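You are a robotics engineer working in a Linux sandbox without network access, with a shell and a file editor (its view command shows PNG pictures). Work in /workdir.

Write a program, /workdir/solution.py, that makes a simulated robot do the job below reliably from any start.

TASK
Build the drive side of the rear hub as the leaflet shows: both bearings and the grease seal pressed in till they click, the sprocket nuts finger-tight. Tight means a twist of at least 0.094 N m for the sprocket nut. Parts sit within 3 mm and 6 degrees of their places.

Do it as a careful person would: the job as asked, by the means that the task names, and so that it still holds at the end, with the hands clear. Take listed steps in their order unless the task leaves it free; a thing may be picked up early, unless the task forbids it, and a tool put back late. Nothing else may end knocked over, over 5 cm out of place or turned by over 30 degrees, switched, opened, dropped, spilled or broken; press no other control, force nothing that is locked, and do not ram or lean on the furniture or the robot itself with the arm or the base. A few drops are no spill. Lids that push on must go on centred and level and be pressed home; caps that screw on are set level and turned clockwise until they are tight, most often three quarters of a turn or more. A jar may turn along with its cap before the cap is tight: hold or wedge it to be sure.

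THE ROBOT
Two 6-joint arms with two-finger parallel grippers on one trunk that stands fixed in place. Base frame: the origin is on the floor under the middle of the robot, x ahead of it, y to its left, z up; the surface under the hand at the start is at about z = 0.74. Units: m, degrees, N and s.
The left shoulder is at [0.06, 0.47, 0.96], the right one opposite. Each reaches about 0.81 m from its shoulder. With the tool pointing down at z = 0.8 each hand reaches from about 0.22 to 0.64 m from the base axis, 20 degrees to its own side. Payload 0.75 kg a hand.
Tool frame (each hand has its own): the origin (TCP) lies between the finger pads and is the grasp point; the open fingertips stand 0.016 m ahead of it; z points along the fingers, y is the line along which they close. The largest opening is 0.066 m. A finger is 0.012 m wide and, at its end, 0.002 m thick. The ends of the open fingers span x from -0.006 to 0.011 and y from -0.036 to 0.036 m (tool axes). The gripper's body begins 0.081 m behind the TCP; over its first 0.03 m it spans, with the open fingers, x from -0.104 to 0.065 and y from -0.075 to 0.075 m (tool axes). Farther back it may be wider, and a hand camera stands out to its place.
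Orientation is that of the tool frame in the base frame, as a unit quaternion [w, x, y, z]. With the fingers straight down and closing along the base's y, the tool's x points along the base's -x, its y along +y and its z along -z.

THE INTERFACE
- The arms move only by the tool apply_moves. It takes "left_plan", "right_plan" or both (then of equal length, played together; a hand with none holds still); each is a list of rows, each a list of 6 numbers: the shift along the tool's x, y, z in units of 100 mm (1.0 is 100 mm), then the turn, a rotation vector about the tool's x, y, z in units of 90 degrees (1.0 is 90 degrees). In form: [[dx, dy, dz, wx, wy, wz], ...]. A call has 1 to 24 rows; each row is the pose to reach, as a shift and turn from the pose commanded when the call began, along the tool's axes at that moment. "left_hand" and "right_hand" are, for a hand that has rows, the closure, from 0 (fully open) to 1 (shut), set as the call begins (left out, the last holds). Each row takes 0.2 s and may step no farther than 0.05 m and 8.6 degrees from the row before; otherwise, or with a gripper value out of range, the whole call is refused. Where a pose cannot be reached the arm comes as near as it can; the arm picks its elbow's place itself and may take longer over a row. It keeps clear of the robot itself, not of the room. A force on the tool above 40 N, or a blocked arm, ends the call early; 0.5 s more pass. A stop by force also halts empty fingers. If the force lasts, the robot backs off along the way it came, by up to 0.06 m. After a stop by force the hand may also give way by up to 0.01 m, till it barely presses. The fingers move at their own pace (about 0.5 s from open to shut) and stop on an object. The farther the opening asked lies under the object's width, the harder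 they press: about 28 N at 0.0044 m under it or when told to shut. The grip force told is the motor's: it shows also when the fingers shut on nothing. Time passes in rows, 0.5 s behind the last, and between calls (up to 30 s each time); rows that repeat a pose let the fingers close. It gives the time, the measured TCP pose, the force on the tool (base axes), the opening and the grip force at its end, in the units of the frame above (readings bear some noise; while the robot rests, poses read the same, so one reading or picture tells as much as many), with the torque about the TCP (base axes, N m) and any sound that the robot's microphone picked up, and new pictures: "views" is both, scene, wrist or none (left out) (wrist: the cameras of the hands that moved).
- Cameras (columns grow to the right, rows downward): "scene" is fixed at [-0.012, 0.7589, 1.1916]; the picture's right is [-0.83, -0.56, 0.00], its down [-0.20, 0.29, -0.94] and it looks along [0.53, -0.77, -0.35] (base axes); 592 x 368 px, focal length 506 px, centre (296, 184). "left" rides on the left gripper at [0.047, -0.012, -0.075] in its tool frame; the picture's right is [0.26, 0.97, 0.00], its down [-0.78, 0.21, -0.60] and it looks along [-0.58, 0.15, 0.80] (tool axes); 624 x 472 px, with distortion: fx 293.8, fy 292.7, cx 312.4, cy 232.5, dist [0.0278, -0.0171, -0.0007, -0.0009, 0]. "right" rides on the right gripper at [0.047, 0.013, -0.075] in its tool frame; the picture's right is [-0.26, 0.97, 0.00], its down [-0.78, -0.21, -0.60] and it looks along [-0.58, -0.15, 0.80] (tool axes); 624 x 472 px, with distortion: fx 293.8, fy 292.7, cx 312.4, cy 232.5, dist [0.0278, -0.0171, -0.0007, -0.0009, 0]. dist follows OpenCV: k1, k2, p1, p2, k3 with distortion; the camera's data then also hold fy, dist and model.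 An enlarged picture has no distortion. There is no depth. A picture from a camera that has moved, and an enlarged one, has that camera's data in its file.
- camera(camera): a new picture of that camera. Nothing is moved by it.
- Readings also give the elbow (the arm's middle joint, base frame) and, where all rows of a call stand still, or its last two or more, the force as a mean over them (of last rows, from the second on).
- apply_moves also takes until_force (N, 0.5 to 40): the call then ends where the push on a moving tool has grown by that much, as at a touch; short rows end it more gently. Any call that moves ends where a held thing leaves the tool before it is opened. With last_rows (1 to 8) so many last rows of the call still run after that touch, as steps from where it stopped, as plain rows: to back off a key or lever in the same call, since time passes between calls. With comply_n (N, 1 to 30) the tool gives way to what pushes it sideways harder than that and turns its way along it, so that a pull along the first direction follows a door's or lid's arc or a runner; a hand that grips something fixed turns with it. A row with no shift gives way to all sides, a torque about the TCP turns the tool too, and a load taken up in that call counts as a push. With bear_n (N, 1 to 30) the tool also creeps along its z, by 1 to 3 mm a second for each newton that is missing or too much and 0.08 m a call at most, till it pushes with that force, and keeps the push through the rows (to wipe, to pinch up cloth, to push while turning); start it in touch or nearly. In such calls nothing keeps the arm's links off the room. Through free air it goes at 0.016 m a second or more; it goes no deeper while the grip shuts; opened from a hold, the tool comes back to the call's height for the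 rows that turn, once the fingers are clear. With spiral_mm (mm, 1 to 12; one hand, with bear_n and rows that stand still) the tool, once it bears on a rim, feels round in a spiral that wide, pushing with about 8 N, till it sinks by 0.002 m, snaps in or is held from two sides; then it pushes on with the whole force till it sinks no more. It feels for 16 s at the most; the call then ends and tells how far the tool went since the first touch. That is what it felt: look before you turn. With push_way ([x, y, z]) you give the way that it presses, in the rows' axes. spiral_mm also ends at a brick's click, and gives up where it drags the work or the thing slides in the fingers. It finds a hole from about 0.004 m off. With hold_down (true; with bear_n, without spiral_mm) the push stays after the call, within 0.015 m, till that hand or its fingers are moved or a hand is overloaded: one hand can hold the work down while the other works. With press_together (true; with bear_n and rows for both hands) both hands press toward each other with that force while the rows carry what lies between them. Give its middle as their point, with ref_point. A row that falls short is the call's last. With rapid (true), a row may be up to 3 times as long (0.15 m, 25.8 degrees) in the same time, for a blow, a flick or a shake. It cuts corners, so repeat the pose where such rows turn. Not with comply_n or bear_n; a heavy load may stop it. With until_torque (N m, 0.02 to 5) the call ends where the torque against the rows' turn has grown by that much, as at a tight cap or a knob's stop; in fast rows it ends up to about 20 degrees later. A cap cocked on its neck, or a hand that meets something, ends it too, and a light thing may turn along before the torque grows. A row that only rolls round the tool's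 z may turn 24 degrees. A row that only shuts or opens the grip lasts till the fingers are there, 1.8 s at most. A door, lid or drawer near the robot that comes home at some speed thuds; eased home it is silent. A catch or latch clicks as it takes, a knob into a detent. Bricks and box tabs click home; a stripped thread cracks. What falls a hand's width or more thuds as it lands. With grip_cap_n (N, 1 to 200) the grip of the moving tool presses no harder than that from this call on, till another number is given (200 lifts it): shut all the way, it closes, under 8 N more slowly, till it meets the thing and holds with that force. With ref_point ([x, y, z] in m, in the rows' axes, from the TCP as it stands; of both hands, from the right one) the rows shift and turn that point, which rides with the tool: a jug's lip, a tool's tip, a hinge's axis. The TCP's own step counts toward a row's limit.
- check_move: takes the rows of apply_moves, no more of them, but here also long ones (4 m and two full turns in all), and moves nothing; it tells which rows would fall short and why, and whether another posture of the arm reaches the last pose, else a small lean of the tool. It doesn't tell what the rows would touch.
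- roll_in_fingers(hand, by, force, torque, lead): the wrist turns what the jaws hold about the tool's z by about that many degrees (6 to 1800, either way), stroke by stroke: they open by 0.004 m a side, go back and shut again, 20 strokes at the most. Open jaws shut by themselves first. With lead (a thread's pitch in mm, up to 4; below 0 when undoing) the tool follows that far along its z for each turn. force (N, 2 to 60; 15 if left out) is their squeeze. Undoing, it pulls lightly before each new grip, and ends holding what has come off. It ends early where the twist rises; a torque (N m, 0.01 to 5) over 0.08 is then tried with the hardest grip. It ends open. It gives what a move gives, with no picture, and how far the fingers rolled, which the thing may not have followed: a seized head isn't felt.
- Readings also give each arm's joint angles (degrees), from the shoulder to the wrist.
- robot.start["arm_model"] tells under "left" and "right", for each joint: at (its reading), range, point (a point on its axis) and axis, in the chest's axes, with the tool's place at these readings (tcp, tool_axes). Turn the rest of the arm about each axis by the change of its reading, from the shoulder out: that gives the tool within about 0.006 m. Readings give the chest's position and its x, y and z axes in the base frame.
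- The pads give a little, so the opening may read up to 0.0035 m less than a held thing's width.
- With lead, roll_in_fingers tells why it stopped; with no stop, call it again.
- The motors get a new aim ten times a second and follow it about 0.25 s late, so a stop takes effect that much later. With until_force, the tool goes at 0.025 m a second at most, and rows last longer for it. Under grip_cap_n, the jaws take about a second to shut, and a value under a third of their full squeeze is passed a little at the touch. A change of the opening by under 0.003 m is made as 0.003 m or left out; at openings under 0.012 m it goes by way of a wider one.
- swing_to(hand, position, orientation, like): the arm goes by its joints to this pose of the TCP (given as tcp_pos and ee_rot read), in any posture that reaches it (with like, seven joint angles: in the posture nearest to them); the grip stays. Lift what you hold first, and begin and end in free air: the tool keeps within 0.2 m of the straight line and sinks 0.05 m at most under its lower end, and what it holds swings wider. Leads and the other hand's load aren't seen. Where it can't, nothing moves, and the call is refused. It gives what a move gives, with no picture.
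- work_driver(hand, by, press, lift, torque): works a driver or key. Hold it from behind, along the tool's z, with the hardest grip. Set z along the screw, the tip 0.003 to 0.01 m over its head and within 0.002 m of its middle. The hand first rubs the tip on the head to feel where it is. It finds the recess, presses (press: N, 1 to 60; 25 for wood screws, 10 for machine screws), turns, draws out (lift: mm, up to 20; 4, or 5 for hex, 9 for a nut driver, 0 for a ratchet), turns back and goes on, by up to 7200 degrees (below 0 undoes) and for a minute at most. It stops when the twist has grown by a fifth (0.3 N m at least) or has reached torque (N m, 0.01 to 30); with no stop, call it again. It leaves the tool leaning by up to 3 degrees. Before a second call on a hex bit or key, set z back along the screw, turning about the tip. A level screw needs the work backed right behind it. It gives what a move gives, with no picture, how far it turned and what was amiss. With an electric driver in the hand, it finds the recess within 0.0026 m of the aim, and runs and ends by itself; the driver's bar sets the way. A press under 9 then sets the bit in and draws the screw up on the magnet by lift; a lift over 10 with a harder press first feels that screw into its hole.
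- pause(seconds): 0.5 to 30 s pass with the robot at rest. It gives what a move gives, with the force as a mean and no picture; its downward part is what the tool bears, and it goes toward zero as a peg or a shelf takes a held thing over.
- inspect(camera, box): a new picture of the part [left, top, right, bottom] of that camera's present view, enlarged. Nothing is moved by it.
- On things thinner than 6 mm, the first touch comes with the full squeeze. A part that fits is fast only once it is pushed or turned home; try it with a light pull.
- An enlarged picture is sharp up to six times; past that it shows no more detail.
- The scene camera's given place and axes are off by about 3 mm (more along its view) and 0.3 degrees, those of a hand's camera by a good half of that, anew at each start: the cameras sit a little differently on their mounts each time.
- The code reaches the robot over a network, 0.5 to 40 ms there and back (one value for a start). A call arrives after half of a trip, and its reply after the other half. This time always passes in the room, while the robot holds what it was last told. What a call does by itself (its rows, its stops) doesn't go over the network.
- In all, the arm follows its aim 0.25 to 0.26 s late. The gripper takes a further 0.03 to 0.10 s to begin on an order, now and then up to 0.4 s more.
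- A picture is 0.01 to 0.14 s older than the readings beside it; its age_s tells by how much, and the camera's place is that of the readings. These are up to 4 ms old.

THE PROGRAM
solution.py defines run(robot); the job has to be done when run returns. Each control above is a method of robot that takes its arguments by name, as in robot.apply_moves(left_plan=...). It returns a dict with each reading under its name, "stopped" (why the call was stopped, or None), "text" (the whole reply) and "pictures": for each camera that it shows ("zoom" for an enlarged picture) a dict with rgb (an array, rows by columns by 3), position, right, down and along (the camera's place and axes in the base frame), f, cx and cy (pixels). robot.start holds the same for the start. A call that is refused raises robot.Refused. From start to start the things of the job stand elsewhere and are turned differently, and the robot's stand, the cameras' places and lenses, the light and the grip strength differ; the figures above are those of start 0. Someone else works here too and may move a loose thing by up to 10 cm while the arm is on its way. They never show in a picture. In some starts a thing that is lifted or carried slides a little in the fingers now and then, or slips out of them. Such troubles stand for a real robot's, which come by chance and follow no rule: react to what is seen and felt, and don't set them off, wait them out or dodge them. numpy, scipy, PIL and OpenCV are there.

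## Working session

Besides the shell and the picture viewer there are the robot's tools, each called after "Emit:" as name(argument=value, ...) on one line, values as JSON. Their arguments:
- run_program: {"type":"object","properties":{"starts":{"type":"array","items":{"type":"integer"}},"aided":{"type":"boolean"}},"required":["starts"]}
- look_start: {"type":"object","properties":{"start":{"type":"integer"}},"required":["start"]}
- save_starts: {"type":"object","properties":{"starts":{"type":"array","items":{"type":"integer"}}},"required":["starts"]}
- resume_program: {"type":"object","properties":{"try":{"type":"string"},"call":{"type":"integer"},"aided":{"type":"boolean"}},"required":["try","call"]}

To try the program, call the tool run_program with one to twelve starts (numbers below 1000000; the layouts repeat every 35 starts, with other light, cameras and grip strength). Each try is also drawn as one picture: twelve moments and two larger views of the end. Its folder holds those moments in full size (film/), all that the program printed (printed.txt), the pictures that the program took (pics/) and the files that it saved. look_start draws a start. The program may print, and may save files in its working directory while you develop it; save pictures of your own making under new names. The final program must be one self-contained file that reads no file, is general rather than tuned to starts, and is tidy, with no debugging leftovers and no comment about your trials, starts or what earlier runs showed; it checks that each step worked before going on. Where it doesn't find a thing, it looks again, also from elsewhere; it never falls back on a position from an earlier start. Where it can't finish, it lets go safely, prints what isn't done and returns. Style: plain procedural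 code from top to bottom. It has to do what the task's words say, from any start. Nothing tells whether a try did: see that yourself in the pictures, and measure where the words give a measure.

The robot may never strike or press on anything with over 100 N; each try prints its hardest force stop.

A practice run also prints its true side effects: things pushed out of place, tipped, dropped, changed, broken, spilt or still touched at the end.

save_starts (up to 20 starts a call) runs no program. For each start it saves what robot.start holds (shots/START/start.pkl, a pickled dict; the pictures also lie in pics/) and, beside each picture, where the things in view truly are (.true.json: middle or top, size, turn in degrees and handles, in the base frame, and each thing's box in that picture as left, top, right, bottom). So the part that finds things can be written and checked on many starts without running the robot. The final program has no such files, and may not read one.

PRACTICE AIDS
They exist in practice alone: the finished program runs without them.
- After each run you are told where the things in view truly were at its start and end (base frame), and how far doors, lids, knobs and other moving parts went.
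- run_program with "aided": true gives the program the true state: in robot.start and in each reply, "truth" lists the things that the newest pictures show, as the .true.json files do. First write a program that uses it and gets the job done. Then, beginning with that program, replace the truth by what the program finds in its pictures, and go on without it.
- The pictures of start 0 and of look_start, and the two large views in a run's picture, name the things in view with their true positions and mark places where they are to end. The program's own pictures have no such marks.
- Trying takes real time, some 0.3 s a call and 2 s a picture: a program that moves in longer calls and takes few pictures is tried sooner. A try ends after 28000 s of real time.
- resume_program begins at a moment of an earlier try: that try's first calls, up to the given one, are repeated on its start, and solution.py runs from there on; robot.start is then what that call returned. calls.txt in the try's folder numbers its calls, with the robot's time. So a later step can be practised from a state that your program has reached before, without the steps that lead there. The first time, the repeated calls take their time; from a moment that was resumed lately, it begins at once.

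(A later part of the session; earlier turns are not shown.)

```bash
cd /workdir; cat src/80_handling.py
```

```text
# ---------------------------------------------------------------- picking up and setting down

def hover_over(arm, tool, balls, heights):
    """Joint readings for the lowest clear pose above a pose of the tool."""
    joints = np.array([within_reach(arm, shifted(tool, way_up(tool) * height)) for height in heights])
    room = room_for(arm, joints, balls, obstacles(arm.held), 8 * MM)
    return joints[room.argmax()]


def see_resting(arm, thing):
    """Measure from close by where a part lies. Tells whether it is still there."""
    kind, middle = KINDS[thing.kind], middle_of(thing.kind, thing.pose)
    view = look(arm, middle, kind.reach + 9 * MM)
    tilt = 1 if abs(thing.pose[2, 2]) > 0.99 else 3
    firm = firmness(np.array([3, 3, 2]) * MM, np.array([tilt, tilt, 5]) * DEG, pivot=middle - thing.pose[:3, 3])
    found = None
    for nearer in np.outer([0, 6, -6, 12], unit(view.pose[:3, 3] - middle)) * MM:
        if found is None or found.share < 0.75:
            other = fit(view, kind.solids, shifted(thing.pose, nearer), firm, obstacles(thing), view.focal[0] * 0.04,
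                        (10, 6, 4, 3))
            found = other if found is None or other.share > found.share + 0.1 else found
    if found.share > 0.5:
        sunk = UP * (middle - middle_of(thing.kind, found.pose))[2]
        thing.pose, arm.true.shoulder = shifted(found.pose, sunk), arm.true.shoulder + sunk
    return found.share > 0.5


def holds(arm):
    return arm.gap > max(arm.width - 9 * MM, 1.5 * MM)


def see_held(arm):
    """Measure how the part lies in the hand, in which it may have swung. Tells whether it is still there. The O-ring
    rolls between the pads instead, and as easily back, so its roll is left out."""
    if not holds(arm):
        return False
    name, kind = arm.held.kind, KINDS[arm.held.kind]
    view = look(arm, middle_of(name, tool_of(arm) @ arm.grasp), kind.reach + (11 if name == "O-ring" else 5) * MM)
    pinch, best, squash = TIP - UP * 4 * MM, None, np.eye(4)
    axis, doubts, enough = ([0.6, 0, 0], [6, 5, 2], 0.88) if name == "O-ring" else ([0, 1, 0], [1.5, 5, 1.5], 0.72)
    if name == "seal":
        squash[:3, :3] -= (arm.width - arm.gap) / (2 * kind.radius) * np.outer(arm.grasp[1, :3], arm.grasp[1, :3])

    def swung(grasp, angle):
        return pose_of(pinch, turn(angle * np.array(axis))) @ pose_of(-pinch) @ grasp

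    for swing in np.array([0, 10, -10, 22, -22, 36, -36]) * DEG:
        pose = view.tool @ swung(arm.grasp, swing)
        firm = firmness(np.array([2, 0.5, 2]) * MM, np.array(doubts) * DEG, view.tool[:3, :3],
                        carry(view.tool, pinch) - pose[:3, 3])
        found = fit(view, kind.solids, pose @ squash, firm, search=view.focal[0] * 0.035, reaches=(12, 7, 4, 3))
        best = found if best is None or found.share > best.share + 0.03 else best
        if best.share > enough:
            break
    if best.share > 0.55:
        grasp = inverse(view.tool) @ best.pose @ np.linalg.inv(squash)
        arm.grasp = swung(grasp, step_between(grasp, arm.grasp)[3] / axis[0]) if axis[0] else grasp
    return best.share > 0.55


def way_in(arm, thing, tool, opening):
    """The line along which open jaws come down to a part: the steepest, unless a slanting one has more room."""
    ways = unit(way_up(tool) + np.outer([0, 0.5, -0.5, 1.2, -1.2], np.cross(way_up(tool), tool[:3, 1])))
    paths = np.array([[shifted(tool, way * distance * MM) for distance in (8, 12, 18, 24)] for way in ways])
    joints = joints_for(arm.true, paths)
    return ways[np.argmax([room_for(arm, path, hand_cloud(opening), obstacles(thing), 5 * MM).min()
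                           - (joint_margin(path).min() < 0) for path in joints])]


def approach(arm, thing, grasp):
    """Bring the open hand over a pose in a part's frame and measure where the part is. Tells whether it is there."""
    take_turn(arm)
    goal = hover_over(arm, thing.pose @ grasp, hand_cloud(WIDEST), np.array([35, 50, 70, 90, 120]) * MM)
    return travel(arm, goal, **open_to(arm, WIDEST)) and see_resting(arm, thing)


def pick_up(arm, thing, grasp, width, aside=0.0, rough=False):
    """Take a part and lift it. The hand may come down so far aside that one finger sweeps the part to its middle. In a
    rough grip the part may turn, and then be narrower."""
    offset, opening = pose_of((0, aside, 0)), width + SLACK + 2 * abs(aside)
    if not approach(arm, thing, grasp @ offset):
        return False
    tool, bumps = thing.pose @ grasp @ offset, cell.bumps
    way = way_in(arm, thing, tool, opening)
    grip(arm, opening)
    slide(arm, shifted(tool, way * 24 * MM))
    for distance, pace, along in ((12, 6, 4), (0, 5, 0.8)):
        if cell.bumps == bumps:
            slide(arm, shifted(tool, (way * distance + UP) * MM), pace=pace * MM)
        if cell.bumps == bumps:
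            settle(arm, shifted(tool, way * distance * MM), aside=1.2 * MM, along=along * MM)
    if cell.bumps == bumps and thing.kind == "O-ring":
        slide(arm, tool @ pose_of(UP * 4.5 * MM), pace=2 * MM, free=False)
    if cell.bumps == bumps and thing.kind == "sprocket" and carry(grasp, TOES)[:, 2].min() > 0:
        slide(arm, shifted(tool, -UP * 2.5 * MM), pace=1.5 * MM, free=False)
    if cell.bumps == bumps:
        grip(arm, 0, {"O-ring": 9, "seal": 7}.get(thing.kind, 200))
    arm.width = min(width, arm.gap + 2 * MM) if rough else width
    if not holds(arm) or arm.gap > width + 3 * MM:
        grip(arm, opening)
        slide(arm, shifted(tool, way * 40 * MM), pace=8 * MM)
        return False
    arm.grasp = inverse(tool_of(arm)) @ thing.pose
    arm.grasp[1, 3], thing.taken_at, cell.mishaps, cell.clicks = inverse(grasp)[1, 3], tool, [], 0
    shift = way_near(arm, thing) if thing.kind == "carrier" else way_out(thing)
    if shift.any():
        print('   shift', np.round(shift / MM), round(strain_on(arm, arm.joints, thing) / STALL, 3))  #D
        slide(arm, shifted(tool_of(arm), shift + UP * 0.5 * MM), pace=3 * MM, free=False)
        print('   shifted', round(strain_on(arm, arm.joints, thing) / STALL, 3), np.round(arm.wrench[:3]), np.round((tool_of(arm) - tool)[:3, 3] / MM))  #D
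    arm.held = thing
    slide(arm, shifted(tool_of(arm), UP * 30 * MM), pace=8 * MM)
    return see_held(arm)


def turn_base(base, angle):
    """Note that a body has turned about the spindle. The carrier, the sprocket and its nuts turn as one."""
    for thing in cell.things:
        if thing is base or thing.placed and {thing.kind, base.kind} <= {"carrier", "sprocket", "nut"}:
            thing.pose = pose_of(rotation=spin(2, angle)) @ thing.pose


def register(arm, base, point):
    """Shift the arm's frame so that a point of a body on the spindle is where it is known to be, and note how
    that body is turned."""
    kind = KINDS[base.kind]
    view = look(arm, carry(base.pose, UP * 0.6 * kind.height), 80 * MM)
    if arm.held:
        arm.held.pose = view.tool @ arm.grasp
    firm = firmness(3 * MM, np.array([0.3, 0.3, 1.5]) * DEG, pivot=point - base.pose[:3, 3])
    found = fit(view, kind.solids, base.pose, firm, obstacles(base), search=view.focal[0] * 0.035, reaches=(7, 4, 3))
    if found.share > 0.5:
        spot = carry(inverse(base.pose), point)
        turn_base(base, turn_vector(found.pose[:3, :3] @ base.pose[:3, :3].T)[2])
        arm.true.shoulder = arm.true.shoulder + carry(base.pose, spot) - carry(found.pose, spot)
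    return found.share > 0.5


def bearing_load(arm, point, force):
    """The joint torques that press a point of the hand straight down."""
    return -force * jacobian(arm.true, arm.joints, carry(tool_of(arm), point))[2]


def set_down(arm, base, place, seat, release):
    """Lower the held part toward its place on a base, work it in past the seat's entry with a twist, and let go
    `release` above that place. Tells whether it has left the hand there."""
    thing = arm.held
    foot = carry(inverse(place), np.r_[middle_of(thing.kind, place)[:2], carry(place, KINDS[thing.kind].skin)[:, 2].min()])

    def spot():
        return carry(base.pose @ place, foot)

    def tool_for(rise, twist=0.0):
        at = spot() + UP * rise + lead
        return pose_of(at, spin(2, twist)) @ pose_of(-spot()) @ base.pose @ place @ inverse(arm.grasp)

    def off_now():
        return carry(tool_of(arm) @ arm.grasp, foot) - spot()

    def hover(rise, aside, along):
        settle(arm, tool_for(rise), carry(arm.grasp, foot), aside, along, 1.4 * aside / KINDS[thing.kind].radius)

    def work_down(rise, rows, force):
        rises = np.linspace(off_now()[2], rise, rows + 1)[1:]
        twists = seat.twist * np.sin(np.arange(1, rows + 1) * 60 * DEG)
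        follow(arm, [within_reach(arm, tool_for(*row)) for row in zip(rises, twists)], free=False,
               load=bearing_load(arm, carry(arm.grasp, foot), force))

    def fits_in_hand():
        """Whether the part, as it now lies in the hand, can still be brought to its seat."""
        joints = joints_for(arm.true, tool_for(entry if seat.loose else entry - 0.6 * depth))[None]
        return joint_margin(joints)[0] > -1 * DEG and room_for(arm, joints, hand_cloud(arm.gap), obstacles(thing))[0] > -3 * MM

    over, entry, lead = seat.over - spot()[2], seat.entry - spot()[2], np.zeros(3)
    depth = min(entry - release, 6 * MM)
    if not travel(arm, within_reach(arm, tool_for(over + 16 * MM))) or not holds(arm):
        return False
    hover(max(off_now()[2], over + 8 * MM), 1.5 * MM, 4 * MM)
    if not holds(arm):
        return False
    for attempt in range(8):
        register(arm, base, spot() + UP * entry)
        if not see_held(arm) or not fits_in_hand():
            break
        if off_now()[2] > entry + 20 * MM:
            hover(over + 6 * MM, 1 * MM, 3 * MM)
            slide(arm, tool_for(entry + 8 * MM), pace=5 * MM)
            register(arm, base, spot() + UP * entry)
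        hover(entry + 2.3 * MM, 0.5 * MM, 1.3 * MM)
        slide(arm, tool_for(entry - 1.2 * MM), pace=1.5 * MM, free=False)
        landed = off_now()
        lead = 0.7 * lead - 0.4 * landed * [1, 1, 0] if attempt % 2 else lead
        for force in (1.0, 2.5):
            if seat.enters and off_now()[2] > entry - 0.7 * depth:
                work_down(max(min(off_now()[2], entry) - 1 * MM, entry - depth), 12, force)
        see_held(arm)
        print('   in', np.round((landed - UP * entry) / MM, 1), np.round((off_now() - UP * entry) / MM, 1), round(depth / MM, 1))  #D
        entered = seat.enters and off_now()[2] < entry - 0.6 * depth
        if holds(arm) and (entered or np.hypot(*off_now()[:2]) < seat.loose * (1 + 0.18 * attempt)):
            lead = np.zeros(3)
            for force in (0.0, 2.0):
                if seat.enters and off_now()[2] > release + 3 * MM:
                    work_down(release + 1 * MM, 6 * math.ceil((off_now()[2] - release) / (14 * MM)), force)
            print('   rise', round(off_now()[2] / MM, 1), round(release / MM, 1))  #D
            let_go(arm, base.pose @ place)
            return True
        slide(arm, tool_for(entry + 6 * MM), pace=4 * MM, free=False)
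    cell.mishaps.append(spot())
    slide(arm, shifted(tool_of(arm), UP * max(0.0, over + 15 * MM - off_now()[2])), pace=6 * MM, free=False)
    if not holds(arm):
        let_go(arm, base.pose @ place)
    return arm.held is None


def on_ground(arm, tool):
    """A pose of the tool, lowered until the held part or the hand touches what is under it."""
    balls = moving_balls(arm)
    points = carry(tool, balls[:, :3])
    return shifted(tool, -UP * (points[:, 2] - balls[:, 3] - ground_under(points)).min())


def put_on_tray(arm, tool):
    """Set the held part down on the tray from about this pose of the tool, or if the arm can't get there, where it is."""
    if not travel(arm, within_reach(arm, shifted(on_ground(arm, tool), UP * 25 * MM))):
        tool = tool_of(arm)
    if holds(arm):
        see_held(arm)
        tool = on_ground(arm, tool)
        slide(arm, shifted(tool, UP * 8 * MM), pace=6 * MM)
        settle(arm, shifted(tool, UP * 6 * MM), aside=2 * MM, along=2 * MM)
        slide(arm, shifted(tool, -UP * 2 * MM), pace=2 * MM, free=False)
        follow(arm, [arm.joints], free=False)
    let_go(arm, tool_of(arm) @ arm.grasp, way_up(tool))


def put_away(arm):
    """Set the held part down on a free spot, tilted as it is now or as it was taken."""
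    thing = arm.held
    if not holds(arm):
        cell.mishaps.append(carry(tool_of(arm), TIP))
        return let_go(arm, thing.taken_at @ arm.grasp)
    spots, yaws = free_spots(thing, 8), spin(2, np.arange(0, 360, 20) * DEG)
    for held in (tool_of(arm), thing.taken_at):
        held = shifted(held, -middle_of(thing.kind, held @ arm.grasp))
        tools = np.array([shifted(on_ground(arm, pose_of(spot, yaw) @ held), UP * 6 * MM) for spot in spots for yaw in yaws])
        cost = posture_cost(arm, tools, arm.width)
        goal = first_clear(arm, joints_for(arm.true, tools)[cost < 9], cost[cost < 9], 4 * MM)
        if goal is not None:
            return put_on_tray(arm, tool_of(arm, goal))
    return put_on_tray(arm, thing.taken_at)


def plan_fetch(thing):
    """A rough grip, as pick_up takes it, on a part that none of its proper grips reaches; or None."""
    points, grips = carry(thing.pose, KINDS[thing.kind].skin), []
    frame = inverse(thing.pose) @ pose_of(np.r_[middle_of(thing.kind, thing.pose)[:2], points[:, 2].min()])
    toes = [toe for toe in (2, 6, 11, 15) if toe == 2 or toe * MM < 0.55 * np.ptp(points[:, 2])]
    for across in range(0, 360, 6):
        rough = pinches(np.ptp(points @ heading(across * DEG)) / MM, toes, (3,), across=across,
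                        tilts=range(0, 55, 4), frame=frame)
        grips += [(grasp, width, aside, cost + 50 * abs(aside)) for grasp, width, cost in rough
                  for aside in np.array([0, -10, 10, -20, 20]) * MM if width + SLACK + 2 * abs(aside) <= WIDEST]
    if not grips:
        return None
    grasps, widths, asides, tolls = map(np.array, zip(*grips))
    tools = thing.pose @ grasps
    tools[:, :3, 3] += tools[:, :3, 1] * asides[:, None]
    choice = easiest_of(thing, tools, widths + SLACK + 2 * np.abs(asides), tolls, 6000, 4 * MM)
    return choice and (choice[0], thing) + grips[choice[1]][:3]


def let_go(arm, pose, way=UP):
    arm.held.pose, arm.held = pose, None
    grip(arm, arm.width + SLACK)
    slide(arm, shifted(tool_of(arm), way * 45 * MM), pace=7 * MM)
    grip(arm, WIDEST)


def pointing_at(point, angles):
    """Tool poses, for rows of azimuth, tilt and roll, whose lowest corner is at a point; and those corners."""
    tools = np.tile(np.eye(4), (len(angles), 1, 1))
    tools[:, :3, :3] = spin(2, angles[:, 0]) @ spin(1, math.pi - angles[:, 1]) @ spin(2, angles[:, 2])
    toes = TOES[(tools[:, 2, :3] @ TOES.T).argmin(1)]
    tools[:, :3, 3] = point - np.einsum("nij,nj->ni", tools[:, :3, :3], toes)
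    return tools, toes


def plan_press(thing, spots, level, gap):
    """The best arm, tool pose and leading corner for pushing one of some spots down to a level, with the fingertips
    `gap` apart about it, and how far that is."""
    angles = np.array(list(itertools.product(range(0, 360, 10), range(9, 58, 3), (0, 180)))) * DEG
    for spot in spots:
        tools, toes = pointing_at(np.r_[spot[:2], level], angles)
        choice = easiest_of(thing, tools, gap, 4 * np.sin(angles[:, 1]) ** 2, 150)
        if choice:
            return choice[0], tools[choice[1]], toes[choice[1]], spot[2] - level
    return None


def press(base, plan, gap, forces):
    """Press as planned, harder and harder until something clicks. Returns the arm that did it."""
    arm, tool, toe, proud = plan
    point, clicks = carry(tool, toe), cell.clicks
    take_turn(arm)
    travel(arm, within_reach(arm, shifted(tool, UP * (proud + 40 * MM))), **open_to(arm, WIDEST))
    register(arm, base, point)
    grip(arm, gap)
    near = shifted(tool, UP * (proud + 6 * MM))
    slide(arm, shifted(near, UP * 10 * MM), pace=8 * MM)
    settle(arm, near, toe, aside=0.8 * MM, along=3 * MM)
    slide(arm, shifted(near, -UP * 7 * MM), pace=3 * MM, free=False)
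    for force in forces:
        for _ in range(6):
            height = carry(tool_of(arm), toe)[2]
            joints = within_reach(arm, shifted(tool, UP * max(height - point[2] - 0.5 * MM, -1 * MM)))
            went = follow(arm, [joints], free=False, load=bearing_load(arm, toe, force))
            if not went or not point[2] + 1 * MM < carry(tool_of(arm), toe)[2] < height - 1 * MM:
                break
        if cell.clicks > clicks or not went:
            break
    print('   pressed', force, np.round(miss_of(arm, tool, toe) / np.r_[[MM] * 3, [DEG] * 3], 1))  #D
    follow(arm, [arm.joints], free=False)
    slide(arm, shifted(tool, UP * (proud + 45 * MM)), pace=8 * MM)
    grip(arm, WIDEST)
    return arm


def roomiest_touch(thing, arm, point):
    """The cost, tool pose and leading corner of shut fingertips at a point, sought ever finer where there is room."""
    angles = np.array(list(itertools.product(range(0, 360, 12), range(18, 64, 9), range(0, 360, 30)))) * DEG
    for step in np.array([6, 3, 1.5, 0]) * DEG:
        tools, toes = pointing_at(point, angles)
        costs = posture_cost(arm, tools, 0.0) + np.where(can_spare(arm, tools, 3 * MM), 0, np.inf)
        fair = np.flatnonzero(np.isfinite(costs))
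        if not len(fair):
            return np.inf, None, None
        rooms = room_for(arm, joints_for(arm.true, tools[fair]), hand_cloud(0.0), obstacles(thing), 10 * MM, floor=False)
        costs[fair] += 10 - rooms / MM
        angles = (angles[np.argsort(costs)[:12], None] + step * (np.array(list(np.ndindex(3, 3, 3))) - 1)).reshape(-1, 3)
    best = costs[fair].argmin()
    return costs[fair[best]] if rooms[best] > 0 else np.inf, tools[fair[best]], toes[fair[best]]


def plan_drag(thing):
    """The arm, the pose and the leading corner of shut fingertips on top of a part, and the way that leads most into
    the open and into reach; or None."""
    points, ways = carry(thing.pose, KINDS[thing.kind].skin), spin(2, np.arange(0, 360, 20) * DEG)[:, :, 0]
    top = points[points[:, 2] > points[:, 2].max() - 2 * MM].mean(0) - UP * 1 * MM
    cost, tool, toe, arm = min(((*roomiest_touch(thing, arm, top), arm) for arm in cell.arms), key=lambda touch: touch[0])
    costs = []
    for way in ways if np.isfinite(cost) else ():
        shifts = np.outer([8, 16, 24], way) * MM
        tools, clouds = np.array([shifted(tool, shift) for shift in shifts]), points + shifts[:, None]
        rooms = room_for(arm, joints_for(arm.true, tools), hand_cloud(0.0), obstacles(thing), 30 * MM, floor=False)
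        free = np.minimum(clearance(clouds, np.zeros(len(points)), obstacles(thing), 3 * MM),
                          (clouds[..., 2] - floor_under(clouds)).min(1))
        costs.append(0.5 * posture_cost(arm, tools[-1:], 0.0)[0] + 2.5 * way @ unit(top - arm.true.shoulder)
                     - 0.3 * rooms.mean() / MM + 10 * (free < -1.5 * MM).sum())
    return (arm, tool, toe, ways[np.argmin(costs)]) if np.isfinite(costs).any() else None


def drag(thing, arm, tool, toe, way):
    """Draw a part along under a fingertip."""
    grasp = inverse(thing.pose) @ tool
    if approach(arm, thing, grasp):
        tool = thing.pose @ grasp
        grip(arm, 0)
        slide(arm, shifted(tool, UP * 12 * MM), pace=8 * MM)
        settle(arm, shifted(tool, UP * 6 * MM), toe, aside=1 * MM, along=2 * MM)
        shifts = [UP * rise * MM for rise in (4, 2, 0, 0)] + [way * length * MM for length in range(3, 40, 3)]
        follow(arm, [within_reach(arm, shifted(tool, shift)) for shift in shifts], free=False,
               load=bearing_load(arm, toe, 2.5))
        slide(arm, shifted(tool_of(arm), UP * 45 * MM), pace=6 * MM)
        grip(arm, WIDEST)


def see_placed(arm, thing, base, place, seat):
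    """Find a part at or over its place. Tells whether it was seen; if it may have slipped, also by its colour."""
    kind, goal = KINDS[thing.kind], base.pose @ place
    register(arm, base, middle_of(thing.kind, goal))
    goal, screens = base.pose @ place, obstacles(thing)
    middle = middle_of(thing.kind, goal)

    def firm_for(pose):
        return firmness(2 * MM, np.array([5, 5, 3]) * DEG, pivot=middle_of(thing.kind, pose) - pose[:3, 3])

    view = look(arm, middle, kind.reach + 12 * MM)
    found = fit(view, kind.solids, goal, firm_for(goal), screens, view.focal[0] * 0.015, (7, 4, 3))
    if found.share < 0.75:
        highest = seat.entry + kind.height / 2 - middle[2]
        view = look(arm, middle + UP * highest / 2, kind.reach + highest / 2 + 8 * MM)
        leans = [np.zeros(3)] + [heading(k * 45 * DEG) * tilt * DEG for k in range(8) for tilt in (11, 24)]
        yaws = spin(2, np.arange(0, 60 if thing.kind == "nut" else 1, 15) * DEG)
        poses = [pose_of(middle + UP * rise, turn(lean) @ yaw) @ pose_of(-middle) @ goal
                 for rise in np.arange(0, highest + 3 * MM, 4 * MM) for lean in leans for yaw in yaws]
        found = max(found, best_fit(view, kind.solids, poses, firm_for, screens, view.focal[0] * 0.03),
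                    key=lambda each: each.share)
    seen = found.share > 0.55 and (not cell.mishaps or has_its_paint(view, thing.kind, found.pose, screens))
    if seen:
        thing.pose = found.pose
    print('   seen' if seen else '   unseen', thing.kind, round(found.share, 2), found.count, np.round(step_between(goal, found.pose) / np.r_[[MM] * 3, [DEG] * 3], 1))  #D
    return seen


def push_home(arm, thing, base, place, seat):
    """Look at a part that was let go, and push down what stands up until it lies in its place. A press fit must
    also have clicked since the part was taken."""
    kind = KINDS[thing.kind]
    for attempt in range(8):
        if not see_placed(arm, thing, base, place, seat) and not (
                look_down_on(arm, (base.pose @ place)[:3, 3], 0.17) and see_placed(arm, thing, base, place, seat)):
            find_again(thing)
            return False
        goal, middle = base.pose @ place, middle_of(thing.kind, thing.pose)
        spots, level = carry(thing.pose, kind.spots), goal[2, 3] + kind.spots[0, 2]
        aside, top = np.hypot(*(middle - middle_of(thing.kind, goal))[:2]), spots[:, 2].max()
        if top < level + max(seat.proud, 0.4 * attempt * MM) and aside < 2.5 * MM and (cell.clicks or not seat.press):
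            return True
        if attempt == 7 or aside > 9 * MM:
            return False
        if seat.press and aside < 2.5 * MM and angle_between(thing.pose[:3, 2], UP) < (4 if attempt % 2 else 7) * DEG:
            plan = plan_press(thing, [np.r_[goal[:2, 3], top]], level, seat.press)
            gap, forces = seat.press, range(8, 29, 4)
        else:
            highest = spots[np.argsort(-spots[:, 2])[:len(spots) // 2]]
            plans = (plan_press(thing, highest, max(level, top - depth * MM), 0.0) for depth in (30, 8, 4, 2))
            plan = next((plan for plan in plans if plan), None)
            gap, forces = 0.0, (4, 7 + 2 * attempt)
        if plan is None:
            return top < level + seat.proud + 1.5 * MM and aside < 2.5 * MM and not seat.press
        arm = press(base, plan, gap, forces)
```

```bash
cd /workdir; cat src/90_job.py; cat dev/t_or.py; ls runs | tail -30
```

```text
# ---------------------------------------------------------------- the job, as the leaflet shows it

def seat_of(kind, base, height, over, entry, drop, twist=7.0, proud=2.5, press=None, loose=0.0, enters=True):
    """Heights are in mm over the tray: of the part's foot at its place, of what it passes over on its way there, and
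    of the entry at which it starts to fit closely. It is let go up to `drop` above its place, and already at the entry
    if it is centred within `loose`; some parts can't enter at all while they are held."""
    return SimpleNamespace(kind=kind, base=base, height=height * MM, over=over * MM, entry=entry * MM, drop=drop * MM,
                           twist=twist * DEG, proud=proud * MM, press=press, loose=loose * MM, enters=enters)


CARRIER_HEIGHT = 68.8
SEATS = ([seat_of("tube", "hub", 26.5, 129, 129, 36, proud=6),
          seat_of("hub bearing", "hub", 74, 129, 129, 14, proud=3, press=27 * MM)]
         + [seat_of("rubber", "hub", 61, 84, 84, 16, twist=2)] * 4
         + [seat_of("O-ring", "hub", 80, 129, 88, 8, twist=0, proud=0.4, loose=1.2),
            seat_of("sleeve", "hub", 86, 129, 129, 4),
            seat_of("carrier", "hub", CARRIER_HEIGHT, 129, 81, 2, twist=2),
            seat_of("carrier bearing", "carrier", 88.5, 129, 107.5, 21, proud=3, press=24 * MM),
            seat_of("seal", "carrier", 100.5, 129, 107.5, 9, proud=3, press=32 * MM, loose=0.6, enters=False),
            seat_of("collar", "hub", 100.5, 129, 129, 8),
            seat_of("sprocket", "carrier", 90.4, 129, 110.5, 22, loose=0.6, enters=False)]
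         + [seat_of("nut", "carrier", 96.4 + THREAD / MM, 108.8, 108.8, 2)] * 4)


def base_of(seat):
    return next(thing for thing in cell.things if thing.kind == seat.base and thing.placed)


def places_for(seat):
    """The free places for a part, in the frame of its base."""
    base = base_of(seat)
    height = seat.height - (CARRIER_HEIGHT * MM if seat.base == "carrier" else 0.0)
    radius = {"rubber": 44 * MM, "nut": 50 * MM}.get(seat.kind, 0.0)
    count = 4 if radius else 2 if seat.kind == "sprocket" else 1
    places = [pose_of(radius * heading(k * 90 * DEG) + UP * height, spin(2, k * 90 * DEG)) for k in range(count)]
    if seat.kind == "nut":
        places = [place @ pose_of(rotation=spin(2, yaw * DEG)) for place in places for yaw in range(0, 60, 15)]
    taken = [thing.pose[:2, 3] for thing in cell.things if thing.placed and thing.kind == seat.kind]
    return [place for place in places if all(np.hypot(*((base.pose @ place)[:2, 3] - at)) > 15 * MM for at in taken)]


def goals_for(thing, seat):
    """The sites at which a part may be let go. A rubber may go in outer side up, which brings its pocket in reach."""
    base, goals = base_of(seat), []
    for place in places_for(seat):
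        for roll, rise in ((0, 0), (8, 15), (15, 19), (22, 23), (29, 28), (35, 31)) if seat.kind == "rubber" else ((0, 0),):
            edge = np.array([14 * MM, 0, 0])
            pose = base.pose @ place @ pose_of(edge + UP * rise * MM, spin(1, -roll * DEG)) @ pose_of(-edge)
            climb = seat.over + 20 * MM - pose[2, 3]
            goals.append(site_of(thing, pose, 6 * MM if roll else seat.drop, roll / 8, place, climb))
    return goals


def way_for(thing, seat, by_tray):
    """The moves that bring a part to its seat, if need be by way of the tray, and their cost. A rubber that has
    fallen over is first set on its edge, from where it drops back."""
    goals, falls = goals_for(thing, seat), falls_of(thing) if by_tray else ()
    if thing.kind == "rubber" and len(falls) > 1:
        goals, falls = tray_sites(thing, falls[-2] - 38), falls[-1:]
    relays = [site for fall in falls for site in tray_sites(thing, fall)]
    return cheapest_way(thing, site_of(thing, thing.pose), goals, relays)


def loose_parts(seat):
    return [thing for thing in cell.things if thing.kind == seat.kind and not thing.placed]


def room_maker(thing, seat, limit):
    """A small part that lies where a large one could be regripped at a cost under a limit, and the move that takes it
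    elsewhere; or None."""
    known = cell.things
    small = [other for other in known if not other.placed and other.kind not in (*CIRCLES, "driver")]

    def gap(other, site):
        return np.hypot(*(middle_of(other.kind, other.pose) - site.pose[:3, 3])[:2]) - (
            KINDS[thing.kind].radius + KINDS[other.kind].reach)

    cell.things = [other for other in known if not any(other is each for each in small)]
    relays = tray_sites(thing, 0)
    for site in relays:
        site.cost += sum(gap(other, site) < 8 * MM for other in small)
    moves, cost = cheapest_way(thing, site_of(thing, thing.pose), goals_for(thing, seat), relays)
    cell.things = known
    if cost >= limit or len(moves) < 2:
        return None
    for other in sorted(small, key=lambda each: gap(each, moves[0][3])):
        if gap(other, moves[0][3]) < 20 * MM:
            cell.things = known + [SimpleNamespace(kind=thing.kind, pose=moves[0][3].pose, placed=False)]
            sites = tray_sites(other, falls_of(other)[-1])
            cell.things = known
            for site in sites:
                moved = SimpleNamespace(kind=other.kind, pose=site.pose)
                site.cost += np.inf if gap(moved, moves[0][3]) < 25 * MM else 6 * (gap(moved, moves[0][2]) < 60 * MM)
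            away = cheapest_way(other, site_of(other, other.pose), sites, [])[0] if sites else []
            if away:
                return other, away[0]
    return None


def next_move(seat):
    """The loose part to take for a seat and the move to make with it, which is None if no grip will do."""
    for by_tray in (False, True):
        ways = [(*way_for(thing, seat, by_tray), thing) for thing in loose_parts(seat)]
        moves, cost, thing = min(ways, key=lambda way: way[1])
        if cost < REGRIP + 4:
            break
    maker = room_maker(thing, seat, cost - 3) if thing.kind in CIRCLES and cost > 17 else None
    return maker or (thing, moves[0] if moves else None)


def move_part(thing, seat, move):
    """Make a move with a part. Returns its place if it was let go at its seat."""
    kind, base = KINDS[thing.kind], base_of(seat)
    side, number, here, there = move
    arm, before, after = cell.arms[side], here.cost[side, :, number].argmin(), there.cost[side, :, number].argmin()
    goal, grasp = there.pose @ kind.turns[after], kind.grips[number]
    print('==', thing.kind, arm.hand, np.round(thing.pose[:3, 3] / MM), 't', round(angle_between(thing.pose[:3, 2], UP) / DEG), '->', np.round(goal[:3, 3] / MM), 't', round(angle_between(there.pose[:3, 2], UP) / DEG), 'cost', round(here.cost[side, before, number], 1), round(there.cost[side, after, number], 1), 'tilt', round(angle_between((thing.pose @ kind.turns[before] @ grasp)[:3, 2], -UP) / DEG), round(angle_between((goal @ grasp)[:3, 2], -UP) / DEG), 'w', kind.widths[number] / MM, 'rise', round(there.rise[side, after, number] / MM))  #D
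    thing.pose = thing.pose @ kind.turns[before]
    pick = thing.pose @ grasp
    if not pick_up(arm, thing, grasp, kind.widths[number]):
        print('   PICK FAILED', round(arm.gap / MM, 1), bool(arm.held))  #D
        cell.failures.append(pick)
    elif there.place is None:
        put_on_tray(arm, goal @ grasp)
    elif set_down(arm, base, inverse(base.pose) @ goal, seat, there.rise[side, after, number] - 1.5 * MM):
        return there.place
    else:
        print('   SET DOWN FAILED', round(arm.gap / MM, 1))  #D
        cell.failures.append(goal @ grasp)
    return None


def free_part(thing, seat):
    """Deal with a part that no proper grip gets hold of. Returns its place if it lies at its seat; if not, it is taken
    anyhow, or drawn into the open where that can't be done or has just failed."""
    for place in places_for(seat):
        off = middle_of(thing.kind, thing.pose) - middle_of(thing.kind, base_of(seat).pose @ place)
        if np.hypot(*off[:2]) < 6 * MM and look_down_on(arm_for(thing.pose[:3, 3]), thing.pose[:3, 3], 0.17):
            return place
    fetch = plan_fetch(thing)
    pull = plan_drag(thing) if fetch is None or cell.fetched else None
    cell.fetched = not pull
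    print('== free', thing.kind, np.round(middle_of(thing.kind, thing.pose) / MM), fetch and (fetch[0].hand, fetch[3:]), pull and (pull[0].hand, np.round(pull[3], 1), np.round(joints_for(pull[0].true, pull[1]) / DEG)))  #D
    if pull:
        cell.failures.append(pull[1])
        drag(thing, *pull)
    elif fetch:
        cell.failures.append(thing.pose @ fetch[2] @ pose_of((0, fetch[4], 0)))
        pick_up(*fetch, rough=True)
    return None


def fit_part(seat):
    """Bring a part to its seat and make it fast there. Tells whether that was seen to have worked."""
    base, cell.fetched, missed = base_of(seat), False, len(cell.failures)
    for _ in range(20):
        if not loose_parts(seat):
            search_again([seat.kind], [np.zeros(3)])
        if not loose_parts(seat):
            break
        thing, move = next_move(seat)
        if move and sum(np.hypot(*(failed - thing.pose)[:2, 3]) < 40 * MM for failed in cell.failures[missed:]) < 3:
            place = move_part(thing, seat, move)
        else:
            place, missed = free_part(thing, seat), len(cell.failures)
        arm = next((arm for arm in cell.arms if not arm.parked), cell.arms[0])
        if arm.held:
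            put_away(arm)
        if place is None:
            find_again(thing)
        elif push_home(arm, thing, base, place, seat):
            thing.placed, thing.pose = True, thing.pose if seat.kind == "carrier" else base.pose @ place
            return seat.kind != "nut" or any(screw_down(thing, base, place[:3, 3] - UP * THREAD) for _ in range(4))
        else:  #D
            print('   NOT HOME')  #D
    return False


def take_stock():
    """Find the hub with both arms, learn their errors from it, and find the parts. Tells whether the hub showed."""
    for arm in cell.arms:
        park(arm)
    for arm in cell.arms:
        if not (find_hub(arm) and calibrate(arm) or find_hub(arm) and calibrate(arm)):
            return False
    search(CIRCLES, [np.array([-0.03, y, 0]) for y in (-0.23, 0.23)], 1)
    search(KINDS, PATCHES, 1)
    search_again(KINDS, [np.zeros(3)])
    return True


def run(robot):
    set_up(robot)
    prepare_grips()
    left = list(SEATS)
    try:
        for seat in SEATS if take_stock() else ():
            if fit_part(seat):
                left.remove(seat)
            elif seat.kind != "nut":
                break
    except (robot.Refused, ValueError, IndexError, cv2.error) as trouble:
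        print("Stopped by:", trouble)
        import traceback; traceback.print_exc(file=__import__('sys').stdout)  #D
    for arm in cell.arms:
        if arm.held:
            put_away(arm)
        if not arm.parked:
            park(arm)
    print("Not done: " + ", ".join(seat.kind for seat in left) if left else "The drive side of the hub is built.")
from off import *
prepare_grips(); K=KINDS['O-ring']
for run in sys.argv[1:]:
    load_cell(run,'s5'); seat=SEATS[6]; thing=loose_parts(seat)[0]
    st=site_of(thing,thing.pose); g=goals_for(thing,seat)
    print(run,r1(cell.arms[0].true.shoulder),'start',np.round(st.cost.min((1,2)),1),'goal',np.round(g[0].cost.min((1,2)),1),[np.round(s.cost.min((1,2)),1).tolist() for s in tray_sites(thing,0)][:3])
    for by in (0,1):
        m,c=way_for(thing,seat,by); print('  ',by,round(c,1),[(HANDS[x[0]],x[1],r1(x[3].pose[:3,3]),round(x[3].cost[x[0],:,x[1]].min(),1)) for x in m])
068_start52
068_start53
068_start54
069_start37
069_start38
069_start40
069_start41
069_start42
069_start44
069_start45
069_start46
069_start48
069_start52
069_start53
069_start54
070_start20
070_start21
070_start22
070_start23
070_start24
070_start25
070_start26
070_start27
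070_start28
070_start29
070_start30
070_start31
071_start25
072_start42
073_start42
```

```bash
cd /workdir; cat src/72_finding.py
```

```text
# ---------------------------------------------------------------- finding the loose parts

# Per paint: weights on the logarithms of red, green and blue that make it stand out, by how much it has to, and
# the parts that it may belong to.
PAINTS = {"red": ((1, -1, 0), 0.17, ("hub bearing", "seal")),
          "yellow": ((0.5, 0.5, -1), 0.3, ("nut", "sleeve", "driver")),
          "blue": ((-1, 0, 1), 0.16, ("carrier bearing", "collar")),
          "green": ((-1, 1, 0), 0.12, ("O-ring",)),
          "dark": ((-1 / 3,) * 3, 0.22, ("rubber", "tube", "collar")),
          "bright": ((1 / 3,) * 3, 0.2, ("collar",))}
# The angles about their y axis by which parts may have fallen over.
FALLS = {"tube": (90,), "collar": (90,), "hub bearing": (90,), "carrier bearing": (90,), "seal": (90,),
         "sleeve": (106, 180), "nut": (90, 180), "rubber": (-90, -180)}
# The large parts show as circles: radius, height, and whether the edges there run along the circle or across it.
CIRCLES = {"sprocket": ((27.7, 5, 1), (68.5, 5, -1)), "carrier": ((62.5, 21, 1), (26.9, 38.4, 1), (20.2, 38.7, 1))}
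PATCHES = [np.array([x, y, 0]) for k, y in enumerate((-0.36, -0.175, 0, 0.175, 0.35))
           for x in (-0.175, -0.025, 0.125)[::1 - 2 * (k % 2)]]


def tints_of(view, pixels):
    return np.log(sample(view.rgb, pixels).astype(np.float32) + 8)


def blobs_in(view, centre, reach, keenness):
    """Small patches of colour within reach of a point on the tray, as (paint, place), strongest first."""
    steps = np.arange(-reach - 50 * MM, reach + 50 * MM, MM)
    ground = centre + np.stack(np.meshgrid(steps, steps, [0], indexing="ij"), -1)[:, :, 0]
    pixels = pixels_of(view, ground)
    tints, seen = cv2.GaussianBlur(tints_of(view, pixels), (0, 0), 0.8), in_sight(view, pixels)
    wanted = seen & (np.abs(ground - centre).max(-1) < reach) & (ground[..., 0] > TABLE_EDGE - 10 * MM)
    wanted &= (ground[..., 0] < 185 * MM) | (keenness > 1)
    blobs = []
    for paint, (weights, least, _) in PAINTS.items():
        tint = tints @ np.float32(weights)
        plain = np.max([cv2.morphologyEx(tint, cv2.MORPH_OPEN, np.ones(size)) for size in ((47, 47), (1, 95), (95, 1))], 0)
        strength = cv2.GaussianBlur((tint - plain) * seen, (0, 0), 3.5) * keenness / least
        peaks = wanted & (strength > 1) & (strength == cv2.dilate(strength, np.ones((21, 21))))
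        blobs += [(value, paint, place) for value, place in zip(strength[peaks], ground[peaks])]
    return [blob[1:] for blob in sorted(blobs, key=lambda blob: -blob[0])]


def resting_poses(name, centre, reach):
    """The poses in which a large, flat part would come to rest with its middle over places round a point: on the bare
    tray, and on whatever is known to be there."""
    kind, step = KINDS[name], 3 * MM
    count, rim = round(reach / step), math.ceil(kind.reach / step) + 1
    steps = np.arange(-count - rim, count + rim + 1) * step
    grid = centre * [1, 1, 0] + np.stack(np.meshgrid(steps, steps, [0], indexing="ij"), -1)[:, :, 0]
    ground = cv2.dilate(ground_under(grid.reshape(-1, 3), obstacles()).reshape(grid.shape[:2]), np.ones((2, 2)))
    underside = kind.skin[kind.skin[:, 2] < kind.spots[0, 2] - 1.5 * MM] - UP * kind.height / 2
    underside = underside[np.unique(np.round(underside / (7 * MM)), axis=0, return_index=True)[1]]
    leans = np.array([turn(heading(azimuth) * tilt * DEG) for tilt in (0, 5, 10, *range(17, 82, 7))
                      for azimuth in np.linspace(0, 2 * math.pi, min(1 + tilt, 30), endpoint=False)])
    heights = np.full((len(leans), 2 * count + 1, 2 * count + 1), -1.0)
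    for height, lean in zip(heights, leans):
        points = underside @ lean.T
        for (i, j), z in zip(np.round(points[:, :2] / step).astype(int) + rim, points[:, 2]):
            np.maximum(height, ground[i:i + len(height), j:j + len(height)] - z, out=height)
    flat, propped = np.tile(np.eye(4), (2, heights[0].size, 1, 1))
    flat[:, :3, 3] = grid[rim:-rim, rim:-rim].reshape(-1, 3)
    propped[:, :3, :3] = leans[heights.argmin(0).ravel()]
    propped[:, :3, 3] = flat[:, :3, 3] + heights.min(0).reshape(-1, 1) * UP
    return np.vstack([flat[propped[:, 2, 3] < kind.height / 2 + 25 * MM], propped @ pose_of(-UP * kind.height / 2)])


def circles_in(view, name, poses):
    """For poses of a large part, how well a picture shows its circles so. Seen edge on they tell little."""
    radial, axes, scores = spin(2, np.arange(0, 360, 11.25) * DEG)[:, :, 0], np.swapaxes(poses[:, :3, :3], 1, 2), 0.0
    for radius, height, sign in CIRCLES[name]:
        points = (radius * radial + height * UP) * MM @ axes + poses[:, None, :3, 3]
        pixels, normals = drawn(view, points, np.cross(UP, radial) @ axes, ORIGIN)
        scores += sign * agreement(view, pixels, normals, 2).mean(1) / len(CIRCLES[name])
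    return scores * np.abs((poses[:, :3, 2] * unit(poses[:, :3, 3] - view.pose[:3, 3])).sum(1)) ** 0.6


def covered(bodies, points, eye):
    """Which points an eye cannot see for these bodies."""
    return np.any([hidden_by(solids, carry(inverse(pose), points), carry(inverse(pose), eye))
                   for solids, pose in bodies], 0)


def has_its_paint(view, name, pose, screens):
    """Whether a part that lay so would stand out from its surroundings in its own colour."""
    kind, middle, eye = KINDS[name], middle_of(name, pose), view.pose[:3, 3]
    paints = [paint for paint, (_, _, names) in PAINTS.items() if name in names]
    if not paints:
        return True
    steps = np.linspace(-1, 1, 40) * (kind.reach + 4 * MM)
    points = middle + np.stack(np.meshgrid(steps, steps, [0.0]), -1).reshape(-1, 3) @ view.pose[:3, :3].T
    points = points[in_sight(view, pixels_of(view, points)) & ~covered(screens[1:], points, eye)]
    own = covered([(kind.solids, pose)], 2 * points - eye, eye)
    if own.sum() < 20 or own.all():
        return False
    weights, least, _ = PAINTS[paints[-1]]
    tints = tints_of(view, pixels_of(view, points))
    if paints == ["dark"] and np.ptp(np.median(tints[own], 0)) > 0.4:
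        return False
    steel = name in ("hub bearing", "carrier bearing", "collar")
    contrast = np.quantile(tints[own] @ weights, 0.75 if steel else 0.4) - np.median(tints[~own] @ weights)
    return contrast > (-0.1 if name == "collar" else least)


def ground_under(points, bodies=None):
    """The height of the table, the tray or the work (or else of these bodies) under each point; the tray's very edges
    don't count."""
    ground = floor_under(points, -1.5 * MM)
    for solids, pose in bodies or obstacles(*[thing for thing in cell.things if not thing.placed]):
        for solid in solids:
            hull = carry(pose, solid.points)[:, :2]
            near = np.flatnonzero(np.all((points[:, :2] > hull.min(0)) & (points[:, :2] < hull.max(0)), 1))
            if len(near):
                above = carry(inverse(pose), points[near] * [1, 1, 0] + UP)
                ground[near] = np.maximum(ground[near], 1 - first_hit(solid, above, np.tile(-pose[2, :3], (len(near), 1))))
    return ground


def grounded(view, name, pose, most=1.0):
    """Slide a part along the line of sight, by no more than `most`, to where it rests on what is under it."""
    ray = middle_of(name, pose) - view.pose[:3, 3]
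    points = carry(pose, KINDS[name].skin)
    points = points[:, None] + np.array([[1, 1, 0], [-1, -1, 0], [1, -1, 0], [-1, 1, 0]]) * MM
    gaps = points[:, 0, 2] - ground_under(points.reshape(-1, 3)).reshape(-1, 4).min(1)
    gap = gaps[gaps > -most].min(initial=most)
    return shifted(pose, -ray / ray[2] * gap) if gap < most else pose


def lying(name, fall):
    """The rotation of a part that has fallen over by so many degrees; a nut falls on one of its flats."""
    return spin(1, fall * DEG) @ spin(2, 30 * DEG * (name == "nut"))


def lies_of(name, fine):
    """The rotations in which a part can lie on a flat top, for each side that it can lie on."""
    kind = KINDS[name]
    upright = spin(2, np.arange(0, 360 / kind.folds, fine) * DEG if kind.folds else [0.0])
    anyhow = spin(2, np.arange(0, 180 if kind.flips else 360, fine) * DEG)
    return [upright] + [(upright if abs(fall) == 180 else anyhow) @ lying(name, fall) for fall in FALLS.get(name, ())]


def leans_at(name, place, keen):
    """The rotations in which a part can lean over a step in the ground at a place; in a keen search, on anything."""
    around, step = spin(2, np.arange(0, 360, 15) * DEG)[:, :, 0], 3 if KINDS[name].folds else 2
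    heights = ground_under(place + around * (KINDS[name].reach + 4 * MM))
    leans = [axis * lean for axis in around[::step] for lean in range(15, 80, 7 * step)] if keen else []
    if np.ptp(heights) > 3 * MM:
        leans += [unit(np.cross(heights @ around, UP)) * lean for lean in (15, 27, 40)]
    return [[turn(lean * DEG) @ upright for upright in lies_of(name, 15)[0] for lean in leans]] if leans else []


def recognise(view, name, place, doubt, keen):
    """The best fit of a part that rests at the height of a place, its middle within `doubt` of the sight line to it."""
    kind, screens, eye = KINDS[name], obstacles(), view.pose[:3, 3]
    scale = view.focal[0] / np.linalg.norm(place - eye)

    def best_of(rotations, tilt):
        poses = []
        for rotation in rotations:
            height = -((kind.skin - UP * kind.height / 2) @ rotation[2]).min()
            middle = on_level(view, pixels_of(view, place), place[2] + height)[0]
            poses.append(pose_of(middle, rotation) @ pose_of(-UP * kind.height / 2))

        def firm_for(pose):
            return firmness(np.array([8, 8, 4 + keen * tilt]) * MM, np.array([tilt, tilt, 12]) * DEG,
                            pivot=middle_of(name, pose) - pose[:3, 3])
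        return best_fit(view, kind.solids, poses, firm_for, screens, doubt * scale, 3, 50 if doubt > 0.5 * kind.reach else 120)

    found = best_of(lies_of(name, 10)[0], 1)
    others = [(lies, 1) for lies in lies_of(name, 10)[1:]] + [(leans, 10) for leans in leans_at(name, place, keen)]
    for rotations, tilt in others:
        if found.share < 0.93:
            other = best_of(rotations, tilt)
            found = other if other.evidence > found.evidence + 0.015 * tilt * abs(found.evidence) else found
    leaning = keen and 0.1 < abs(found.pose[2, 2]) < 0.99
    found.kind, found.pose, found.placed = name, grounded(view, name, found.pose, 4 * MM if leaning else 1.0), False
    twins = [pixels_of(view, middle_of(name, thing.pose)) for thing in cell.things + [found] if thing.kind == name]
    ghost = any(np.linalg.norm(twin - twins[-1]) < 0.5 * kind.reach * scale for twin in twins[:-1])
    if found.count < 40 or ghost or not has_its_paint(view, name, found.pose, screens):
        found.share, found.evidence = 0.0, -1.0
    return found


def gap_between(thing, other):
    points = carry(inverse(other.pose) @ thing.pose, KINDS[thing.kind].skin)
    return min(distance_to(solid, points).min() for solid in KINDS[other.kind].solids)


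def overlaps(thing, others):
    """Whether a part would take up the room of one of some others."""
    return any(np.linalg.norm(middle_of(thing.kind, thing.pose) - middle_of(other.kind, other.pose)) < 8 * MM
               or gap_between(thing, other) < -3 * MM for other in others)


def missing():
    """The kinds of which not every part is known."""
    return [name for name in KINDS if sum(thing.kind == name for thing in cell.things) < {"rubber": 4, "nut": 4}.get(name, 1)]


def sight_onto(view, place):
    """Where the line of sight to a place meets the table, the tray or a known thing, and whether it is a thing."""
    eye = view.pose[:3, 3]
    way = on_level(view, pixels_of(view, place), floor_under(place))[0] - eye
    hits = [first_hit(solid, carry(inverse(pose), eye[None]), (way @ pose[:3, :3])[None])[0]
            for solids, pose in obstacles() for solid in solids]
    return eye + way * min(1.0, *hits), min(hits[len(TRAY + PROPS):]) < 1


def fit_large(view, name, pose):
    """The best fit of a large part near a pose, turned anyhow about its axis."""
    middle = middle_of(name, pose)
    tilt = 3 if pose[2, 2] > 0.995 else 8

    def firm_for(start):
        return firmness(4 * MM, np.array([tilt, tilt, 12]) * DEG, start[:3, :3], middle - pose[:3, 3])
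    found = best_fit(view, KINDS[name].solids, [pose @ pose_of(rotation=yaw) for yaw in lies_of(name, 3)[0]], firm_for,
                     obstacles(), 4 * MM * view.focal[0] / np.linalg.norm(middle - view.pose[:3, 3]), 3, 120)
    found.kind, found.pose, found.placed = name, grounded(view, name, found.pose, 6 * MM), False
    return found


def find_large(view, name, centre, reach, guesses=()):
    """The best fit of a large part within reach of a point, tried where its circles show best."""
    poses, fits = resting_poses(name, centre, reach), [fit_large(view, name, pose) for pose in guesses]
    scores = circles_in(view, name, poses)
    while not fits or len(fits) < 4 and scores.max() > 0.12 and not any(found.share > 0.85 and found.evidence > 0.4
                                                                        for found in fits):
        best = poses[scores.argmax()]
        fits.append(fit_large(view, name, best))
        scores[np.linalg.norm(poses[:, :3, 3] - best[:3, 3], axis=1) < 12 * MM] = 0
    return max(fits, key=lambda found: found.evidence)


def search_large(arm, centre):
    """Look round a point for the sprocket and the carrier, and from close by at what may be them."""
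    view = look(arm)
    for name in sorted(set(CIRCLES) & set(missing())):
        rough = find_large(view, name, centre, 0.18)
        middle = middle_of(name, rough.pose)
        if rough.evidence > 0.05 and look_down_on(arm, middle, 0.26):
            adopt(find_large(look(arm, middle, 0.095), name, middle, 0.02, [rough.pose]), 0.6)


def identify(arm, rough, keen, names=()):
    """Tell from an enlarged picture what lies where a part was roughly found, and how."""
    middle, kind = middle_of(rough.kind, rough.pose), KINDS[rough.kind]
    view = look(arm, middle, kind.reach + 12 * MM)
    under = on_level(view, pixels_of(view, middle), carry(rough.pose, kind.skin)[:, 2].min())[0]
    rivals = [name for name in KINDS if name in names or 0.7 < KINDS[name].reach / kind.reach < 1.4]
    fits = [recognise(view, name, under, 0.4 * kind.reach, keen and name in missing()) for name in rivals]
    return max(fits, key=lambda found: found.evidence)


def search_patch(arm, centre, hopes, keenness):
    """Add to the hopes what looks like a missing small part round a point. A keen search also looks on top of things."""
    view, keen = look(arm, centre, 0.125), keenness > 1
    for paint, place in blobs_in(view, centre, 0.1, keenness):
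        names, likely = PAINTS[paint][2], [hope for hope in hopes if hope.share > 0.75]
        place, on_thing = sight_onto(view, place)
        if on_thing and not keen or likely and covered([(KINDS[hope.kind].solids, hope.pose) for hope in likely],
                                                       place[None], view.pose[:3, 3])[0]:
            continue
        fits = [recognise(view, name, place, 0.9 * KINDS[name].reach, keen) for name in names if name in missing()]
        rough = max(fits, key=lambda found: found.evidence, default=None)
        telling = keen and paint not in ("dark", "bright")
        if rough and rough.share > 0.45 and not overlaps(rough, likely + ([] if telling else cell.things)):
            found = identify(arm, rough, keen, names)
            if not adopt(found, 0.88) and found.share > 0.55:
                hopes.append(found)


def adopt(found, least):
    """Take a fit for a missing part if it is good enough and there is room for it. Tells whether it was taken."""
    good = found.share > least and found.kind in missing() and not overlaps(found, cell.things)
    if good:
        cell.things.append(found)
    return good


def arm_for(place):
    return min(cell.arms, key=lambda arm: np.linalg.norm(arm.true.shoulder - place) + 0.08 * arm.parked)


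def search(names, places, keenness, slant=0.0):
    """Look round these places in turn until no part of these kinds is missing. What is left in doubt is then looked
    at from close by."""
    hopes = []
    for centre in places:
        wanted, arm = set(missing()) & set(names), arm_for(centre)
        if wanted & set(CIRCLES) and look_down_on(arm, centre, 0.3, slant):
            search_large(arm, centre)
        if wanted - set(CIRCLES) and look_down_on(arm, centre, 0.3, slant):
            search_patch(arm, centre, hopes, keenness)
    for hope in sorted(hopes, key=lambda each: -each.share):
        if hope.kind in missing() and not overlaps(hope, cell.things):
            middle = middle_of(hope.kind, hope.pose)
            arm = arm_for(middle)
            close = identify(arm, hope, keenness > 1) if look_down_on(arm, middle, 0.18, 20 * DEG) else hope
            print('   doubt', hope.kind, round(hope.share, 2), np.round(middle / MM), '->', close.kind, round(close.share, 2), np.round(middle_of(close.kind, close.pose) / MM))  #D
            adopt(close if close.share > hope.share - 0.1 else hope, 0.62 if close.share > 0.5 else 0.8)


def search_again(names, near):
    """Look for missing parts of these kinds from some places outward, and then once more from other sides."""
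    patches = sorted(PATCHES, key=lambda patch: np.linalg.norm(patch - near[0]))
    for places in ([place * [1, 1, 0] for place in near], patches[:4], patches[4:]):
        search(names, places, 1.2)
    search(names, [patch + np.array([20, 50, 0]) * MM for patch in patches], 1.7, 25 * DEG)


def find_again(thing):
    """Forget where a part and those that touch it were, and look there and wherever it may have left the hand."""
    near, cell.mishaps = [middle_of(thing.kind, thing.pose)] + cell.mishaps[:2], []
    lost = [other for other in cell.things if other is thing or not other.placed and gap_between(thing, other) < 6 * MM]
    cell.things = [other for other in cell.things if not any(other is each for each in lost)]
    search_again([other.kind for other in lost], near)
```

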